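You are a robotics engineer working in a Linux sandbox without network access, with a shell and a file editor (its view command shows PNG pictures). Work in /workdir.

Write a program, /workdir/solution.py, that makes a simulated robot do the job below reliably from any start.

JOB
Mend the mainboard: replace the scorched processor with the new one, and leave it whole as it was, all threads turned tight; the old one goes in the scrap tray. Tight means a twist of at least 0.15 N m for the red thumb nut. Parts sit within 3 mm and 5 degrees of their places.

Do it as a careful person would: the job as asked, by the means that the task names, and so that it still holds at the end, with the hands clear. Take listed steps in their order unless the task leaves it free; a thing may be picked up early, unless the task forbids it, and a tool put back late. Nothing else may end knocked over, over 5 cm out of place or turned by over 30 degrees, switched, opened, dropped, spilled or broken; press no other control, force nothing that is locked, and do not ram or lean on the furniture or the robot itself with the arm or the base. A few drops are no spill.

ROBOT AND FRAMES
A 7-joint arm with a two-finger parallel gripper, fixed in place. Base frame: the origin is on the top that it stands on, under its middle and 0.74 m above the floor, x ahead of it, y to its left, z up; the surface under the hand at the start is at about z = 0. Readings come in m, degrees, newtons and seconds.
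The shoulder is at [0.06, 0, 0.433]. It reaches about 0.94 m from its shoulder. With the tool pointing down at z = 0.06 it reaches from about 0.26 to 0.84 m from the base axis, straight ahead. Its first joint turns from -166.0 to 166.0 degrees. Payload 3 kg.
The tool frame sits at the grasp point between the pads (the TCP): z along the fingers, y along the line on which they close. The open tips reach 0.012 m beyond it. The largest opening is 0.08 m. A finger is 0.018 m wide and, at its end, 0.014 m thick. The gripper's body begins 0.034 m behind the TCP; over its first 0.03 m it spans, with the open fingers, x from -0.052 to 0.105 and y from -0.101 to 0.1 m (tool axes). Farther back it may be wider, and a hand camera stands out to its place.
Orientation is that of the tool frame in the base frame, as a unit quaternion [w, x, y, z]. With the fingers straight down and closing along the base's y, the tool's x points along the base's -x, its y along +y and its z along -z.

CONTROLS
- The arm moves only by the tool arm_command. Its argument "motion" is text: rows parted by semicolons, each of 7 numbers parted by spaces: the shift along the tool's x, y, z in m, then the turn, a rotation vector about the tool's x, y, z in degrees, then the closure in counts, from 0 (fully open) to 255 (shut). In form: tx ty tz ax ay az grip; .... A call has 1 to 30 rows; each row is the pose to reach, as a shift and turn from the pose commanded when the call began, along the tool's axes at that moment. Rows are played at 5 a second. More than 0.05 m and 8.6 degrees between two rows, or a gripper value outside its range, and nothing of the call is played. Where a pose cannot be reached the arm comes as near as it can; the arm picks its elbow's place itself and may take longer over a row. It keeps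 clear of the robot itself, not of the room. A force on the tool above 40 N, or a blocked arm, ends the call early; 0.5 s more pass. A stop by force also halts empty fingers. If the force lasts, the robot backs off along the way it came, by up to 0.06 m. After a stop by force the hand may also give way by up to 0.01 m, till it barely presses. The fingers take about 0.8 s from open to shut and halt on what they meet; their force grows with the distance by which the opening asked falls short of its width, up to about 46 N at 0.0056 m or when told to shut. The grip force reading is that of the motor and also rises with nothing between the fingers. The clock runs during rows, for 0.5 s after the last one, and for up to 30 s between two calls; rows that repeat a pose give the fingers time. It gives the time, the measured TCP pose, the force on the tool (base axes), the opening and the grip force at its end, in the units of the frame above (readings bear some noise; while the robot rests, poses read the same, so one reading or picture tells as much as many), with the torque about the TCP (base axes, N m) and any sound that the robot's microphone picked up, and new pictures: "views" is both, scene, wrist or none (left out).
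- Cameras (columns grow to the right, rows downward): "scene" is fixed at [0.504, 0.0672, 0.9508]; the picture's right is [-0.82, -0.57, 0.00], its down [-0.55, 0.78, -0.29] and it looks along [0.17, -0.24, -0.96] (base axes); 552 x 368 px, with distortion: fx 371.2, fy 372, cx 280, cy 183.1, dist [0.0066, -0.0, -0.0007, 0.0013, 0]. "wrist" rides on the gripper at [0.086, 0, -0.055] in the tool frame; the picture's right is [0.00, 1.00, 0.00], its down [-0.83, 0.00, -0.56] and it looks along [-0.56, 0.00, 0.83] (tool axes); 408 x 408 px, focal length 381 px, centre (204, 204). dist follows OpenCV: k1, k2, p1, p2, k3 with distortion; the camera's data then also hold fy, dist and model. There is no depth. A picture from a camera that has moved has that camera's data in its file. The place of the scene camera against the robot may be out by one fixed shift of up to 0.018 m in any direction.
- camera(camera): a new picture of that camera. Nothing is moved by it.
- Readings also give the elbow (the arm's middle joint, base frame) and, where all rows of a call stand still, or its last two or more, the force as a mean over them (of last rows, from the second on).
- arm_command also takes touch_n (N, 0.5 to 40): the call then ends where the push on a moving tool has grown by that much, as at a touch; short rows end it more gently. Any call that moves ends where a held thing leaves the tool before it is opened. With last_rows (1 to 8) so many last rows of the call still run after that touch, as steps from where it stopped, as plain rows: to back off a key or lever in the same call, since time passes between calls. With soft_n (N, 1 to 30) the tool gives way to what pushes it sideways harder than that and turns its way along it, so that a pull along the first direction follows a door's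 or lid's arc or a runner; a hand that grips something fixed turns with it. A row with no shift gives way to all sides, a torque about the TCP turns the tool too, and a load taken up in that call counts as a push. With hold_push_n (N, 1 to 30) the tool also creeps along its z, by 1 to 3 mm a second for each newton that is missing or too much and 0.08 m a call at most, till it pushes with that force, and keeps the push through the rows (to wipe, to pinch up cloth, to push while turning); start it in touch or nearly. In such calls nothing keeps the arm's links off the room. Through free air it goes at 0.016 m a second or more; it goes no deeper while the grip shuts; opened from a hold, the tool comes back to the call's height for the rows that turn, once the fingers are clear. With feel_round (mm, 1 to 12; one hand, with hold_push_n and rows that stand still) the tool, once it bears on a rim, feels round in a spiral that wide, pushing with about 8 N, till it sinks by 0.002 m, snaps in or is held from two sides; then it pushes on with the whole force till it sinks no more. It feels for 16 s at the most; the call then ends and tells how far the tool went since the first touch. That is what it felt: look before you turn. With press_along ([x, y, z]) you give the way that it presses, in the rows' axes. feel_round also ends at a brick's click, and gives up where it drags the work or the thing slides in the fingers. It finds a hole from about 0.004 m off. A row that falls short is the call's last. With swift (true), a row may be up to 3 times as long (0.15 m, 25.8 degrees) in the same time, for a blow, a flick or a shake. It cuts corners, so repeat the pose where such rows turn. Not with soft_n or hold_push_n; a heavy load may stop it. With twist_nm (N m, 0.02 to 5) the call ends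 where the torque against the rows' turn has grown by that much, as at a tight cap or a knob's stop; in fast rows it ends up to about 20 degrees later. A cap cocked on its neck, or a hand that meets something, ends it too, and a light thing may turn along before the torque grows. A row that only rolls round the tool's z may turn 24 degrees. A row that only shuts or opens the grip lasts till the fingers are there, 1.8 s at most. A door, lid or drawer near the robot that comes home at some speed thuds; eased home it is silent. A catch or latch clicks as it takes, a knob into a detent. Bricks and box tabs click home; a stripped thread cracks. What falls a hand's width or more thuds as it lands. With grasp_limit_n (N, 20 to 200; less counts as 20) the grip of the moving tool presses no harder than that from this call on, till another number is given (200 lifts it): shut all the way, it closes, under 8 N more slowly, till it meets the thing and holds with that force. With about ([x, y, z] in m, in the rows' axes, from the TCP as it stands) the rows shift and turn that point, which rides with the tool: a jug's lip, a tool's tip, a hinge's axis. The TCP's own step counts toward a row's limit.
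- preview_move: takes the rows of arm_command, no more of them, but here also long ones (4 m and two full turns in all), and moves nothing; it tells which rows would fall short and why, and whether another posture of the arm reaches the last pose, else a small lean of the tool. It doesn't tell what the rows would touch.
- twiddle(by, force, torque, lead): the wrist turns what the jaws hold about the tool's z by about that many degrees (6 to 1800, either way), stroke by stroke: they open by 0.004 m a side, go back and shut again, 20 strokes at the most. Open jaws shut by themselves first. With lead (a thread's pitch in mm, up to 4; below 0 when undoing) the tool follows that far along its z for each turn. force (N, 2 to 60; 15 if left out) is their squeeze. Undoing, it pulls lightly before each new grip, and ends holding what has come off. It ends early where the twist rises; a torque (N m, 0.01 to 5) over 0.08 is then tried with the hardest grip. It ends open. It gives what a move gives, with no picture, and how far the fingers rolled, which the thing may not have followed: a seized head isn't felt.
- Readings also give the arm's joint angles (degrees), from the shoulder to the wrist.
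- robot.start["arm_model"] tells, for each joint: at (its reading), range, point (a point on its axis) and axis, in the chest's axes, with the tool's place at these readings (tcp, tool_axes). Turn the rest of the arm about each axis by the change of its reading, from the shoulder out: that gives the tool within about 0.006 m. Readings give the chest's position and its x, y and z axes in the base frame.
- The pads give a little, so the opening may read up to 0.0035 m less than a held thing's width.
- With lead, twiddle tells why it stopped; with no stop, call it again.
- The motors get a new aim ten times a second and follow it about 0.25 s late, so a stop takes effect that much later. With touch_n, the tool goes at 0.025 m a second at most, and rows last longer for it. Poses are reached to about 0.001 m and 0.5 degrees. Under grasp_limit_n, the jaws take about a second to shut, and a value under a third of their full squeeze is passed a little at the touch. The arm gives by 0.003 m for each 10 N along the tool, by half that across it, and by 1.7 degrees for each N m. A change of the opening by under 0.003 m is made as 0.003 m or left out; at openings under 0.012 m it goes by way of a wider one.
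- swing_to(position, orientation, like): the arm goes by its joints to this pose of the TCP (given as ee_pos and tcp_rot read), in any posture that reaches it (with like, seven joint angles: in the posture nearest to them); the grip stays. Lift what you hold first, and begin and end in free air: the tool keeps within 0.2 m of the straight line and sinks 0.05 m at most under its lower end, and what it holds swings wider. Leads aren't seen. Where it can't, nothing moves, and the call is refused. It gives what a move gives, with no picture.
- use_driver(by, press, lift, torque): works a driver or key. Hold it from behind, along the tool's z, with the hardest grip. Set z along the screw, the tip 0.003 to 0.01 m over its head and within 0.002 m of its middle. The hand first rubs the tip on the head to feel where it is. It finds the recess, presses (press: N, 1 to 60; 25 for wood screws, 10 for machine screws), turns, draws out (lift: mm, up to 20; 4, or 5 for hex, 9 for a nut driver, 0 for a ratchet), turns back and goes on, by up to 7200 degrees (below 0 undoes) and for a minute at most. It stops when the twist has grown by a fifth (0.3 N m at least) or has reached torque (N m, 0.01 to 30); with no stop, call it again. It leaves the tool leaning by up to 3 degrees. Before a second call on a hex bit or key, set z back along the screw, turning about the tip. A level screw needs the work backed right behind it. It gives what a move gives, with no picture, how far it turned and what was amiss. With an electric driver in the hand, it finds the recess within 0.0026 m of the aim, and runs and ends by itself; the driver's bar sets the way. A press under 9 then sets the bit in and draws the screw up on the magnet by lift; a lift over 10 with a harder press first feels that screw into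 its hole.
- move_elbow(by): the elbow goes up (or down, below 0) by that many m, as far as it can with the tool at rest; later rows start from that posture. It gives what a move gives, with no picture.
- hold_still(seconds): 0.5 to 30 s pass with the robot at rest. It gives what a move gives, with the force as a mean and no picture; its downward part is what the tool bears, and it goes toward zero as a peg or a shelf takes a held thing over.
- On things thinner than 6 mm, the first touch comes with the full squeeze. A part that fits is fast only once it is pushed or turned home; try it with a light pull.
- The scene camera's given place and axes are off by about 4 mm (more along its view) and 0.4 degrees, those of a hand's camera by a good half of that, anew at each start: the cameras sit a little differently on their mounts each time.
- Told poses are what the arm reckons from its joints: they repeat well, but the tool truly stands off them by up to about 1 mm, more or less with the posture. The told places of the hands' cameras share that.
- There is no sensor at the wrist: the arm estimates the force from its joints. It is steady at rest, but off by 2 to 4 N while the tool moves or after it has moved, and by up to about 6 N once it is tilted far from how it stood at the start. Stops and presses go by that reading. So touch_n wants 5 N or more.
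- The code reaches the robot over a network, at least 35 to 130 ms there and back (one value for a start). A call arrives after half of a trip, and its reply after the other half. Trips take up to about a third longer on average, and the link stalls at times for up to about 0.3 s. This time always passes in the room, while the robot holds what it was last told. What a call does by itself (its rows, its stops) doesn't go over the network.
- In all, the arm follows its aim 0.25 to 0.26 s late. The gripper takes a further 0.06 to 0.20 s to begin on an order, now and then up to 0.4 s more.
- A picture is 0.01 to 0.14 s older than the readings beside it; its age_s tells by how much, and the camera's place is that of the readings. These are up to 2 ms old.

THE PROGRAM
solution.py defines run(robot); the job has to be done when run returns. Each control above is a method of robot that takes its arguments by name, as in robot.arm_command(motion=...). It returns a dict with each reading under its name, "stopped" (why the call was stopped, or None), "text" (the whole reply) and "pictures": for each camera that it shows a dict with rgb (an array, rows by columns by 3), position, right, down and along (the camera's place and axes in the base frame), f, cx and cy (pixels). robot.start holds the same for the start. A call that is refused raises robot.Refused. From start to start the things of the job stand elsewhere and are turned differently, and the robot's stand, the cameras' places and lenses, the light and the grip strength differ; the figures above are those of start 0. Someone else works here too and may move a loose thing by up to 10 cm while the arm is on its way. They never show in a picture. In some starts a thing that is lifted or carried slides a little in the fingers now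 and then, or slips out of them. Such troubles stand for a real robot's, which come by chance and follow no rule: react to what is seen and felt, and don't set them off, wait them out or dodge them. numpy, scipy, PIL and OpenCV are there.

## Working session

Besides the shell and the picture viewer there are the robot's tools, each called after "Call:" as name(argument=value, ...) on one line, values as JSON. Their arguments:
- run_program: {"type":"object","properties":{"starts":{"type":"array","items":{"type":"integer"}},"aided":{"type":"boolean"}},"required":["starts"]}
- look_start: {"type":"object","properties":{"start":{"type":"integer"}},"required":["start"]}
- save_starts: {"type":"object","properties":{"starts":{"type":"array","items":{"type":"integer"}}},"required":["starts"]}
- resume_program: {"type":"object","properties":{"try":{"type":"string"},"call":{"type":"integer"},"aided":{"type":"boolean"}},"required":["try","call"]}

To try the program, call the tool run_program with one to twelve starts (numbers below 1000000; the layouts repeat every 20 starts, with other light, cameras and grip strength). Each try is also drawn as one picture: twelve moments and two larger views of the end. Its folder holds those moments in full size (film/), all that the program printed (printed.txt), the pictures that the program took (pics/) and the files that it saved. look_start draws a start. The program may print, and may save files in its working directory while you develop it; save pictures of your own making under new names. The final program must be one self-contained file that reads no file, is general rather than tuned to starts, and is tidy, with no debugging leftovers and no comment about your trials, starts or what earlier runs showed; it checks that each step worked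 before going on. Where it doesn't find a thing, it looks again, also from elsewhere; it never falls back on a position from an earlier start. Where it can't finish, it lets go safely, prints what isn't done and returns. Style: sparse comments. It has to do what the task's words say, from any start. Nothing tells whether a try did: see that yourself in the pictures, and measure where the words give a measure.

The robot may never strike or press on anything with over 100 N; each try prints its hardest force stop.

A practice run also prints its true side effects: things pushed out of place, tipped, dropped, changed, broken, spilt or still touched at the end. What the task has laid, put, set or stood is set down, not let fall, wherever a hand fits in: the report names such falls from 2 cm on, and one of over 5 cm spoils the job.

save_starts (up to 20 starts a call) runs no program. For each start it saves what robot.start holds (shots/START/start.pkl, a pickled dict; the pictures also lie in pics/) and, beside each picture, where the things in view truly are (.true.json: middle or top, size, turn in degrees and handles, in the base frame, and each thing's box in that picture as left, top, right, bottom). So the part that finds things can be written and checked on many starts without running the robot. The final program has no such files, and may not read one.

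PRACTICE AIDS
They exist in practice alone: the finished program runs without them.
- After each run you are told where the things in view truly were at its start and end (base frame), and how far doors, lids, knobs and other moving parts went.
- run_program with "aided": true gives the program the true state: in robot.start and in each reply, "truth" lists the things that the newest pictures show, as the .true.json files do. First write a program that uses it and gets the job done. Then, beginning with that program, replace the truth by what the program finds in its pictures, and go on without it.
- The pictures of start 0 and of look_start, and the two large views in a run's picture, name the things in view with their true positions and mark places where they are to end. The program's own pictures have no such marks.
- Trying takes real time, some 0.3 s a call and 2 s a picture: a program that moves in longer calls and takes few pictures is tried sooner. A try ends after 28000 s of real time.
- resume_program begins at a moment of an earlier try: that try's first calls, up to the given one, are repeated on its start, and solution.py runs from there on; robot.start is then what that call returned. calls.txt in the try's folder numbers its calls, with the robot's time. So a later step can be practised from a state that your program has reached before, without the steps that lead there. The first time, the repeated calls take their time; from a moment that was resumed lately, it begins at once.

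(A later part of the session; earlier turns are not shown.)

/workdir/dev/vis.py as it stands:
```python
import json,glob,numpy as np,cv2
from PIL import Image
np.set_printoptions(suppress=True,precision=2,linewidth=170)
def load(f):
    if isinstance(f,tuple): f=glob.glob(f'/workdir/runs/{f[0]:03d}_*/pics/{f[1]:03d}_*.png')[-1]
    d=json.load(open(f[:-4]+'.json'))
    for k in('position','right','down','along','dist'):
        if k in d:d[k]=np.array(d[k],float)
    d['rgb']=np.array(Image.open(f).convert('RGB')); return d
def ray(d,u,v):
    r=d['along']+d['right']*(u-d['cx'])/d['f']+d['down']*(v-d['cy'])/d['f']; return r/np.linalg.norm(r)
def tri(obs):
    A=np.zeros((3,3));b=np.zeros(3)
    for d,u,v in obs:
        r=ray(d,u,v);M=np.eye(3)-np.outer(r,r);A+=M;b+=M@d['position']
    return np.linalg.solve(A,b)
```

```bash
cd /workdir; cat src/i_job.py src/z_dev.py; cat dev/data.py; cat dev/x1.py
```

```text
# ---------------------------------------------------------------- the job

PITCH, TIGHTENING = 0.7, 0.25


class Job(Bench):
    def __init__(self, arm):
        super().__init__(arm)
        self.ground, self.spots = None, {}

    def plan_parking(self, part):
        """Look for bare bench for a part, leaving room for the cooler."""
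        views = self.wide_views(self.board.pose.p)
        self.ground = Ground([next(views)], self.board.pose)
        if part is not self.cooler and self.cooler.mounted:
            self.choose_spot(self.cooler)
        self.choose_spot(part)

    def choose_spot(self, part):
        studs = [self.board.pose(nut.seat.p) for nut in self.nuts] if part in self.nuts else []
        near = flat(self.board.pose(part.seat.p), self.board.pose.yaw)
        spot = self.ground.spot(part.hold.footprint, near, studs)
        if spot is None:
            raise Stuck(f'there is no room on the bench for the {part.name}')
        self.ground.reserve(spot, np.add(part.hold.footprint, (-5, 5, -15, 15)))
        self.spots[part] = spot

    def grip_turn(self, part, *poses):
        """The way to hold a part that leaves the wrist room at all these poses."""
        def strain(turn):
            return max(WRIST_PLAY, *(abs(wrist_turn(pose.p, pose.yaw + turn)) for pose in poses))
        return min(part.hold.turns, key=strain)

    def close_on(self, part, tool):
        """Bring the open fingers down round a part."""
        self.arm.settle(tool.raised(min(part.model.middle[2], 12) + 10), 0.45)
        touch = self.arm.lower(tool.p[2])
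        if touch is not None:
            self.arm.rise(0.8 if touch < 4 else 30)
            if touch >= 4:
                raise Mishap(f'the fingers met something beside the {part.name}')

    def take(self, part):
        self.arm.grasp(part.hold.squeeze)
        if abs(self.arm.width - part.hold.width) > 2.5:
            self.arm.jaws(part.hold.opening)
            raise Mishap(f'the fingers did not get the {part.name}')
        self.load, self.grip = part, self.arm.pose.inv() @ part.pose
        self.grip.p[1] = 0
        part.mounted = False
        self.arm.rise(15, 2.5)

    def pick(self, part, destination):
        self.arm.jaws(part.hold.opening)
        if part.mounted:
            turn = self.grip_turn(part, part.pose, destination)
            self.over_board(part.seat @ hand((0, 0, part.hold.height + 55), turn))
        else:
            view = self.locate(part, lambda pose: pose.yaw + self.grip_turn(part, pose, destination))
            if part is self.new:
                part.pose = gold_corner_first(view, part.pose)
            turn = self.grip_turn(part, part.pose, destination)
        tool = part.pose @ hand((0, 0, part.hold.height), turn)
        if abs(wrap(tool.yaw - self.arm.yaw)) > 5 or apart(tool.p, self.arm.pose.p) > 3:
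            self.travel(tool.raised(55))
        self.close_on(part, tool)
        self.take(part)

    def release(self):
        part = self.load
        part.pose = self.pose_of(part)
        self.load = None
        self.arm.jaws(part.hold.opening)
        self.arm.rise(35, 10)

    def set_down(self, place):
        """Stand the load on a level surface; tell whether that was where it should be."""
        part = self.load
        self.travel((place @ self.grip.inv()).raised(40))
        self.watch_load(self.arm.view())
        tool = place @ self.grip.inv()
        self.arm.go(tool.raised(35))
        touch = self.arm.lower(tool.p[2], beyond=8)
        if touch is None or touch > 7:
            self.arm.go(tool.raised(45))
            return False
        self.release()
        part.pose = flat(part.pose.p, part.pose.yaw).at_height(place.p[2])
        return True

    def park(self, part):
        for _ in range(4):
            if self.set_down(self.spots[part]):
                return
            self.choose_spot(part)
        raise Stuck(f'the {part.name} could not be set down')

    def insert(self, seat, entry):
        """Lower the load into its seat on the board, from where it begins to enter."""
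        part = self.load
        for _ in range(4):
            self.watch_load(self.over_board((seat @ self.grip.inv()).raised(entry + 28)))
            tool = self.board.pose @ seat @ self.grip.inv()
            self.arm.settle(tool.raised(entry + 2))
            touch = self.arm.lower(tool.p[2], beyond=5)
            if touch is not None and touch < 1.5:
                self.release()
                part.pose, part.mounted = self.board.pose @ seat, True
                return
            self.arm.rise(12, 3)
        raise Mishap(f'the {part.name} does not go into its place')

    def confirm_seated(self, part, turn):
        view = self.over_board(part.seat @ hand((0, 0, 75), turn))
        seat = self.board.pose @ part.seat
        match = track([view], part.model, seat, (2, 2, 1, 2, 2, 2), self.boxes(part), 5)
        if part.model is CHIP:
            match = match._replace(pose=gold_corner_first(view, match.pose))
        off = seat.step_to(match.pose)
        if match.score < LIKELY or np.linalg.norm(off[:3]) > 2 or np.linalg.norm(off[3:]) > 3:
            part.mounted = False
            raise Mishap(f'the {part.name} does not sit right')

    def engage(self, nut):
        """Centre the open fingers round a nut on its stud; tell how high it sits."""
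        self.arm.jaws(NUT_HOLD.opening)
        turn = bearing(nut.pose.p) + 30 - self.board.pose.yaw
        view = self.over_board(hand(nut.seat.raised(90).p, turn))
        match = track([view], NUT, nut.pose, (0.2, 0.2, 3, 0, 0, 0), self.boxes(nut), 8)
        if match.score < LIKELY:
            nut.mounted = False
            raise Mishap(f'the {nut.name} is not on its stud')
        height = match.pose.p[2] - self.board.pose.p[2]
        nut.pose = self.board.pose @ nut.seat.at_height(height)
        tool = self.board.pose @ hand(nut.seat.at_height(max(67.8, height + 33)).p, turn)
        self.close_on(nut, tool)
        self.arm.settle(tool, 0.35)
        return height

    def remove_nut(self, nut):
        if self.load is not nut:
            self.plan_parking(nut)
        for _ in range(8):
            if not nut.mounted:
                break
            self.engage(nut)
            self.arm.twiddle(by=-1800, lead=-PITCH, force=25)
            if self.arm.closure == 255 and abs(self.arm.width - NUT_HOLD.width) < 2.5:
                nut.pose = flat(self.board.pose(nut.seat.at_height(NUT_PERCH + 1).p), self.arm.yaw)
                self.take(nut)
        else:
            raise Stuck(f'the {nut.name} does not come off')
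        if self.load is not nut:
            self.pick(nut, self.spots[nut])
        self.park(nut)

    def remove_cooler(self):
        if self.load is not self.cooler:
            self.plan_parking(self.cooler)
            self.pick(self.cooler, self.spots[self.cooler])
        self.park(self.cooler)

    def scrap_old(self):
        def over_tray(pose):
            return pose.yaw + self.grip_turn(self.old, pose)

        if self.load is not self.old:
            self.locate(self.tray, over_tray)
            self.pick(self.old, self.old.pose)
        self.locate(self.tray, over_tray)
        tool = hand(self.tray.pose.p, over_tray(self.tray.pose))
        if not self.set_down(flat(self.tray.pose.raised(TRAY_FLOOR).p, (tool @ self.grip).yaw)):
            raise Mishap('the floor of the tray was not felt')

    def fit_new(self):
        if self.load is not self.new:
            self.pick(self.new, self.board.pose)
        self.insert(self.new.seat, 5.5)
        self.confirm_seated(self.new, self.arm.yaw - self.board.pose.yaw)

    def fit_cooler(self):
        if self.load is not self.cooler:
            self.pick(self.cooler, self.board.pose)
        self.insert(self.cooler.seat, 12)
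        self.confirm_seated(self.cooler, self.grip_turn(self.new, self.board.pose))

    def fit_nut(self, nut):
        if not nut.mounted:
            if self.load is not nut:
                self.pick(nut, nut.pose)
            perch = nut.seat.at_height(NUT_PERCH)
            turn = bearing(self.board.pose.p) + 30 - self.board.pose.yaw
            self.insert(perch.turned((hand((0, 0, 0), turn) @ self.grip).yaw), 5)
        for _ in range(8):
            self.engage(nut)
            if self.arm.twiddle(by=1800, lead=PITCH, force=20, torque=0.08):
                return
        raise Stuck(f'the {nut.name} does not run down its stud')

    def tighten(self, nut):
        self.engage(nut)
        self.arm.twiddle(by=720, lead=PITCH, force=30, torque=TIGHTENING)

    def steps(self):
        first, second = self.nuts
        return [('find the mainboard', self.survey),
                ('take off the first nut', lambda: self.remove_nut(first)),
                ('take off the second nut', lambda: self.remove_nut(second)),
                ('lift off the cooler', self.remove_cooler),
                ('put the scorched processor in the scrap tray', self.scrap_old),
                ('seat the new processor', self.fit_new),
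                ('put the cooler back', self.fit_cooler),
                ('screw on the first nut', lambda: self.fit_nut(first)),
                ('screw on the second nut', lambda: self.fit_nut(second)),
                ('tighten the first nut', lambda: self.tighten(first)),
                ('tighten the second nut', lambda: self.tighten(second))]

    def attempt(self, step):
        for _ in range(5):
            try:
                return step()
            except (Mishap, self.arm.robot.Refused) as mishap:
                print('Trying again:', mishap)
                if self.load and not self.arm.held_width:
                    self.load.pose, self.load = self.pose_of(self.load), None
        raise Stuck('it went wrong too often')

    def withdraw(self):
        self.arm.go(self.arm.pose.at_height(250))


def run(robot):
    job = Job(Arm(robot))
    steps = job.steps()
    try:
        while steps:
            job.attempt(steps[0][1])
            print('Done:', steps.pop(0)[0])
    except Stuck as reason:
        print(f'Stopped: {reason}. Not done:', '; '.join(name for name, _ in steps))
    job.withdraw()


# ================================================================ DEV ONLY
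import sys as _sys, pickle as _pickle, traceback as _tb, json as _json
np.set_printoptions(suppress=True, precision=2, linewidth=200)
_NAMES = ('processor', 'finned cooler', 'red thumb nut', 'scorched processor', 'mainboard', 'scrap tray', 'chip stand')
_LOG = open('log.txt', 'w')
_print = print
def print(*a): _print(*a); _print('##', *a, file=_LOG, flush=True)
def _log(*a): _print(*a, file=_LOG, flush=True)
def _where():
    return '>'.join(f.name for f in _tb.extract_stack() if f.filename == _where.__code__.co_filename and not f.name.startswith(('_', '<', 'run', 'attempt', 'play')))
class _Spy:
    def __init__(s, r):
        s.r = r; s.start = r.start; s.Refused = r.Refused; s.n = 0; s.seen = {}; s.views = {}; s.last = r.start; s.hook = None
    def __getattr__(s, name):
        def _call(**k):
            r = getattr(s.r, name)(**k); s.n += 1
            if name == 'camera':
                _log(s.n, 'PIC', k['camera'], _where())
                s.views[s.n] = dict(p=s.last['ee_pos'], q=s.last['tcp_rot'], w=s.last['width'], where=_where(), truth=r.get('truth'), mount=list(_J[0].arm.mount))
                for t in r.get('truth') or []:
                    if t['name'] in _NAMES and 'centre' in t:
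                        key = (t['name'], tuple(t['centre']), t['tilt'], tuple(t['foot_top_z']), round(t['yaw']) % 360)
                        if key not in s.seen:
                            s.seen[key] = 1; _log('      T', t['name'], np.round(np.array(t['centre']) * 1e3), t['yaw'], t['tilt'], t['foot_top_z'])
                return r
            s.last = r
            q = r['tcp_rot']; P = Pose(np.array(r['ee_pos']) * 1e3, Rotation.from_quat([q[1], q[2], q[3], q[0]]).as_matrix())
            extra = ' | '.join(l[:150] for l in r['text'].split('\n') if not l.startswith(('chest', 'elbow', 'truth', 'time', 'ee_pos', 'tcp_rot', 'force:', 'torque', 'width', 'gripper_f', 'joint', 'mean force')))
            o = {a: b for a, b in k.items() if a != 'motion'}
            _log(s.n, f"t{r['time']:.0f}", _where(), o or '', np.round(P.p, 1), f"y{P.yaw:.1f} tl{180 - P.tilt:.1f} F{r['force']} Tz{r['torque'][2]} w{r['width'] * 1e3:.1f}/{r['gripper_force']} q3,7 {r['joint angles'][2]:.0f},{r['joint angles'][6]:.0f}", extra.replace('the force on the tool changed by as much as was asked; the commanded pose', 'TOUCH')[:260])
            if s.hook: s.hook(s, r)
            return s.last
        return _call
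_track = track
def track(views, model, guess, freedom, boxes=(), reach=12, frame=None):
    m = _track(views, model, guess, freedom, boxes, reach, frame)
    name = {id(v): k for k, v in globals().items() if k in ('BOARD', 'NUT', 'CHIP', 'COOLER', 'TRAY')}[id(model)]
    caller = _sys._getframe(1).f_code.co_name
    if caller.startswith('<'): caller = _sys._getframe(2).f_code.co_name
    f = frame or guess
    if m.score > 0.45 or caller not in ('search',):
        _log('      fit', caller, name, f'{m.score:.2f}/{m.fits[-1].expected}', np.round(m.pose.p, 2), f'y{m.pose.yaw:.2f} tl{m.pose.tilt:.1f}', 'd', f.step_to(m.pose @ guess.inv() @ f))
    return m
_J = []
_init = Job.__init__
def _init2(self, arm):
    _init(self, arm); _J.append(self)
Job.__init__ = _init2
_attempt = Job.attempt
_STATES = {}
def _attempt2(self, step):
    robot = self.arm.robot; self.arm.robot = None; reading = self.arm.reading; self.arm.reading = None
    def _flat(o):
        if isinstance(o, Pose): return ('P', o.p.tolist(), o.R.tolist())
        return o
    _STATES[robot.n] = dict(mount=list(self.arm.mount), closure=self.arm.closure, parts={p.name: (_flat(p.pose), p.mounted) for p in self.parts + [self.board, self.tray]})
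    self.arm.robot = robot; self.arm.reading = reading
    _log('==== STEP', len(_STATES) - 1, 'at call', robot.n)
    return _attempt(self, step)
Job.attempt = _attempt2
_run = run
def run(robot):
    spy = _Spy(robot)
    try:
        if '_setup' in globals(): _setup(spy)
        _run(spy)
    except Exception:
        _log(_tb.format_exc()); _print(_tb.format_exc())
    finally:
        _json.dump(spy.views, open('views.json', 'w')); _json.dump(_STATES, open('states.json', 'w'))
import json,glob,re,numpy as np,cv2
from PIL import Image
from vis import load
def toolpose(S,d):
    """tool pose from camera pose with the mount of the run's first picture (nominal if unknown)"""
    cam=S.View(d).told
    nom=S.Pose([85.7,0,-54.5],np.array([[0,-.8265,-.5628],[1,0,0],[0,-.5628,.8265]]))
    return cam@nom.inv()
def runviews(S,run):
    log=json.load(open(f'/workdir/runs/{run}/log.json'))
    fs=sorted(glob.glob(f'/workdir/runs/{run}/pics/*wrist.png'))[1:]
    out=[]
    for f,l in zip(fs,log):
        q=l['q']; tool=S.Pose(np.array(l['p'])*1e3,S.Rotation.from_quat([q[1],q[2],q[3],q[0]]).as_matrix())
        v=S.View(load(f),tool=tool,width=l['w']*1e3); v.truth=l['truth']; v.name=f; out.append(v)
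    return out
def fview(S,f,w):
    d=load(f); v=S.View(d,tool=toolpose(S,d),width=w); v.name=str(f); return v
def draw(ms,scale=2,k=-1):
    fits=[m.fits[k] for m in ms]
    v=fits[0].view
    im=cv2.resize(v.rgb.astype(np.uint8),None,fx=scale,fy=scale,interpolation=cv2.INTER_CUBIC)
    for f in fits:
        uv=(v.project(f.pose(f.points))+.5)*scale-.5; m=np.abs(f.misses())
        for p,e in zip(uv,m):
            cv2.circle(im,(int(p[0]*16),int(p[1]*16)),20,(0,255,0) if e<0.6 else (255,255,0) if e<1.2 else (255,0,255),-1,cv2.LINE_AA,4)
    cv2.putText(im,' '.join(f'{f.score:.2f}' for f in ms),(5,20),0,.7,(255,0,255),2)
    return im
def sheet(ims,cols,out='/workdir/pics/m.png'):
    h=max(i.shape[0] for i in ims);w=max(i.shape[1] for i in ims)
    W=np.zeros((h*((len(ims)+cols-1)//cols),w*cols,3),np.uint8)
    for k,i in enumerate(ims): W[h*(k//cols):h*(k//cols)+i.shape[0],w*(k%cols):w*(k%cols)+i.shape[1]]=i
    Image.fromarray(W).save(out)
def views(S,run,match=''):
    """views of a dev run, by call number"""
    L=json.load(open(f'/workdir/runs/{run}/views.json')); out={}
    for n,l in L.items():
        fs=glob.glob(f'/workdir/runs/{run}/pics/{int(n):03d}_wrist.png')
        if not fs or not re.search(match,l['where']): continue
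        q=l['q']; tool=S.Pose(np.array(l['p'])*1e3,S.Rotation.from_quat([q[1],q[2],q[3],q[0]]).as_matrix())
        v=S.View(load(fs[0]),np.array(l['mount']),tool,l['w']*1e3); v.truth=l['truth']; v.name=l['where']; out[int(n)]=v
    return out

def _run(robot):
    job = Job(Arm(robot)); a = job.arm; job.survey()
    if robot.start['ee_pos'][1] < -0.3:
        # small-move behaviour
        base = job.board.pose @ hand((-50, 0, 100), 0)
        job.travel(base); out = {}
        def rec(tag, cmd): out.setdefault(tag, []).append(list(cmd) + list(base.step_to(a.pose)))
        cmd = np.zeros(3)
        def mv(tag, rows, **k):
            nonlocal cmd
            a.play([np.r_[r, 0, 0, 0] for r in rows], **k); cmd = cmd + rows[-1]; rec(tag, cmd)
        for i in range(4): mv('still', [np.zeros(3)] * 3)
        for ax in (0, 1):
            for d in [1] * 8 + [-1] * 16 + [1] * 8: mv(f'creep{ax}', [np.eye(3)[ax] * 0.2 * d])
        rng = np.random.default_rng(0)
        for i in range(14):
            for tag in ('fast', 'slow', 'hold', 'dither', 'down'):
                away = np.r_[rng.normal(0, 1, 2), -20]
                mv('away', [away])
                if tag == 'fast': mv(tag, [-away])
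                if tag == 'slow': mv(tag, [-away * k for k in (.5, .75, .88, .94, .97, .99, 1)])
                if tag == 'hold': mv(tag, [-away] * 8)
                if tag == 'dither': mv(tag, [-away + r * np.array([np.cos(t), np.sin(t), 0]) for r, t in zip(np.linspace(1.5, 0, 14), np.arange(14) * 1.6)])
                if tag == 'down':
                    mv('d0', [-away + [0, 0, -12]])
                    for j in range(3): mv(f'd{j+1}', [np.array([0, 0, k]) for k in (1, 2, 3, 4)], touch_n=5)
        _json.dump(out, open('out.json', 'w'))
    else:
        nut = job.nuts[0]
        def show(tag):
            t = robot.r.camera(camera='wrist')['truth']; robot.n += 1
            _log('   >>', tag, f'hand {a.pose.yaw:.1f}', [(x['name'][:5], x['centre'], x['yaw'], x['tilt']) for x in t if x['name'] in ('red thumb nut', 'finned cooler') and 'centre' in x])
        def roll(d, n):
            T = []
            for i in range(n):
                a.play([np.r_[0, 0, 0, 0, 0, d * k / 2] for k in (1, 2)]); T.append(a.reading['torque'][2])
            _log('   >> Tz', d, T); show('rolled')
        job.engage(nut); show('start'); roll(2, 8); roll(-2, 8)
        a.grasp(200); roll(2, 10); roll(2, 10); roll(-2, 10); roll(-2, 10); roll(-4, 10); roll(4, 10); roll(2, 10); roll(2, 10); a.jaws(36); show('open')
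        for tq in (0.25, 0.25, 0.4, 0.8):
            if tq == 0.25:
                job.engage(nut); a.grasp(200); roll(-8, 8); a.jaws(36)
            job.engage(nut); a.twiddle(by=360, lead=0.7, force=30, torque=tq); show(f'tw {tq}')
    job.withdraw()
```

```bash
cd /workdir; ls runs/011_start3 runs/011_start3/pics | head -150; head -30 runs/011_start3/calls.txt
```

```text
runs/011_start3:
calls.txt
film
film.png
log.txt
pics
printed.txt
solution.py
states.json
views.json

runs/011_start3/pics:
000_scene.json
000_scene.png
000_wrist.json
000_wrist.png
002_scene.json
002_scene.png
005_wrist.json
005_wrist.png
007_wrist.json
007_wrist.png
010_wrist.json
010_wrist.png
012_wrist.json
012_wrist.png
015_wrist.json
015_wrist.png
017_wrist.json
017_wrist.png
022_wrist.json
022_wrist.png
044_wrist.json
044_wrist.png
059_wrist.json
059_wrist.png
075_wrist.json
075_wrist.png
084_wrist.json
084_wrist.png
086_wrist.json
086_wrist.png
098_wrist.json
098_wrist.png
120_wrist.json
120_wrist.png
131_wrist.json
131_wrist.png
139_wrist.json
139_wrist.png
143_wrist.json
143_wrist.png
156_wrist.json
156_wrist.png
165_wrist.json
165_wrist.png
167_wrist.json
167_wrist.png
170_wrist.json
170_wrist.png
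180_wrist.json
180_wrist.png
183_wrist.json
183_wrist.png
193_wrist.json
193_wrist.png
195_wrist.json
195_wrist.png
206_wrist.json
206_wrist.png
215_wrist.json
215_wrist.png
218_wrist.json
218_wrist.png
229_wrist.json
229_wrist.png
243_wrist.json
243_wrist.png
246_wrist.json
246_wrist.png
256_wrist.json
256_wrist.png
271_wrist.json
271_wrist.png
279_wrist.json
279_wrist.png
295_wrist.json
295_wrist.png
310_wrist.json
310_wrist.png
326_wrist.json
326_wrist.png
328_wrist.json
328_wrist.png
330_wrist.json
330_wrist.png
332_wrist.json
332_wrist.png
341_wrist.json
341_wrist.png
348_wrist.json
348_wrist.png
355_wrist.json
355_wrist.png
365_wrist.json
365_wrist.png
380_wrist.json
380_wrist.png
392_wrist.json
392_wrist.png
401_wrist.json
401_wrist.png
1 1.2 s arm_command
2 1.4 s camera
3 7.7 s arm_command
4 7.8 s camera
5 12.3 s arm_command
6 12.4 s camera
7 15.2 s arm_command
8 15.4 s camera
9 18.1 s arm_command
10 18.3 s camera
11 21.1 s arm_command
12 21.3 s camera
13 26.1 s arm_command
14 26.3 s camera
15 29.1 s arm_command
16 31.4 s arm_command
17 31.5 s camera
18 33.1 s arm_command
19 33.9 s arm_command
20 35.1 s arm_command
21 38.6 s arm_command
22 39.4 s arm_command
23 40.3 s arm_command
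24 41.1 s arm_command
25 41.9 s arm_command
26 42.8 s arm_command
27 43.6 s arm_command
28 44.5 s arm_command
29 45.3 s arm_command
30 117.7 s twiddle
```

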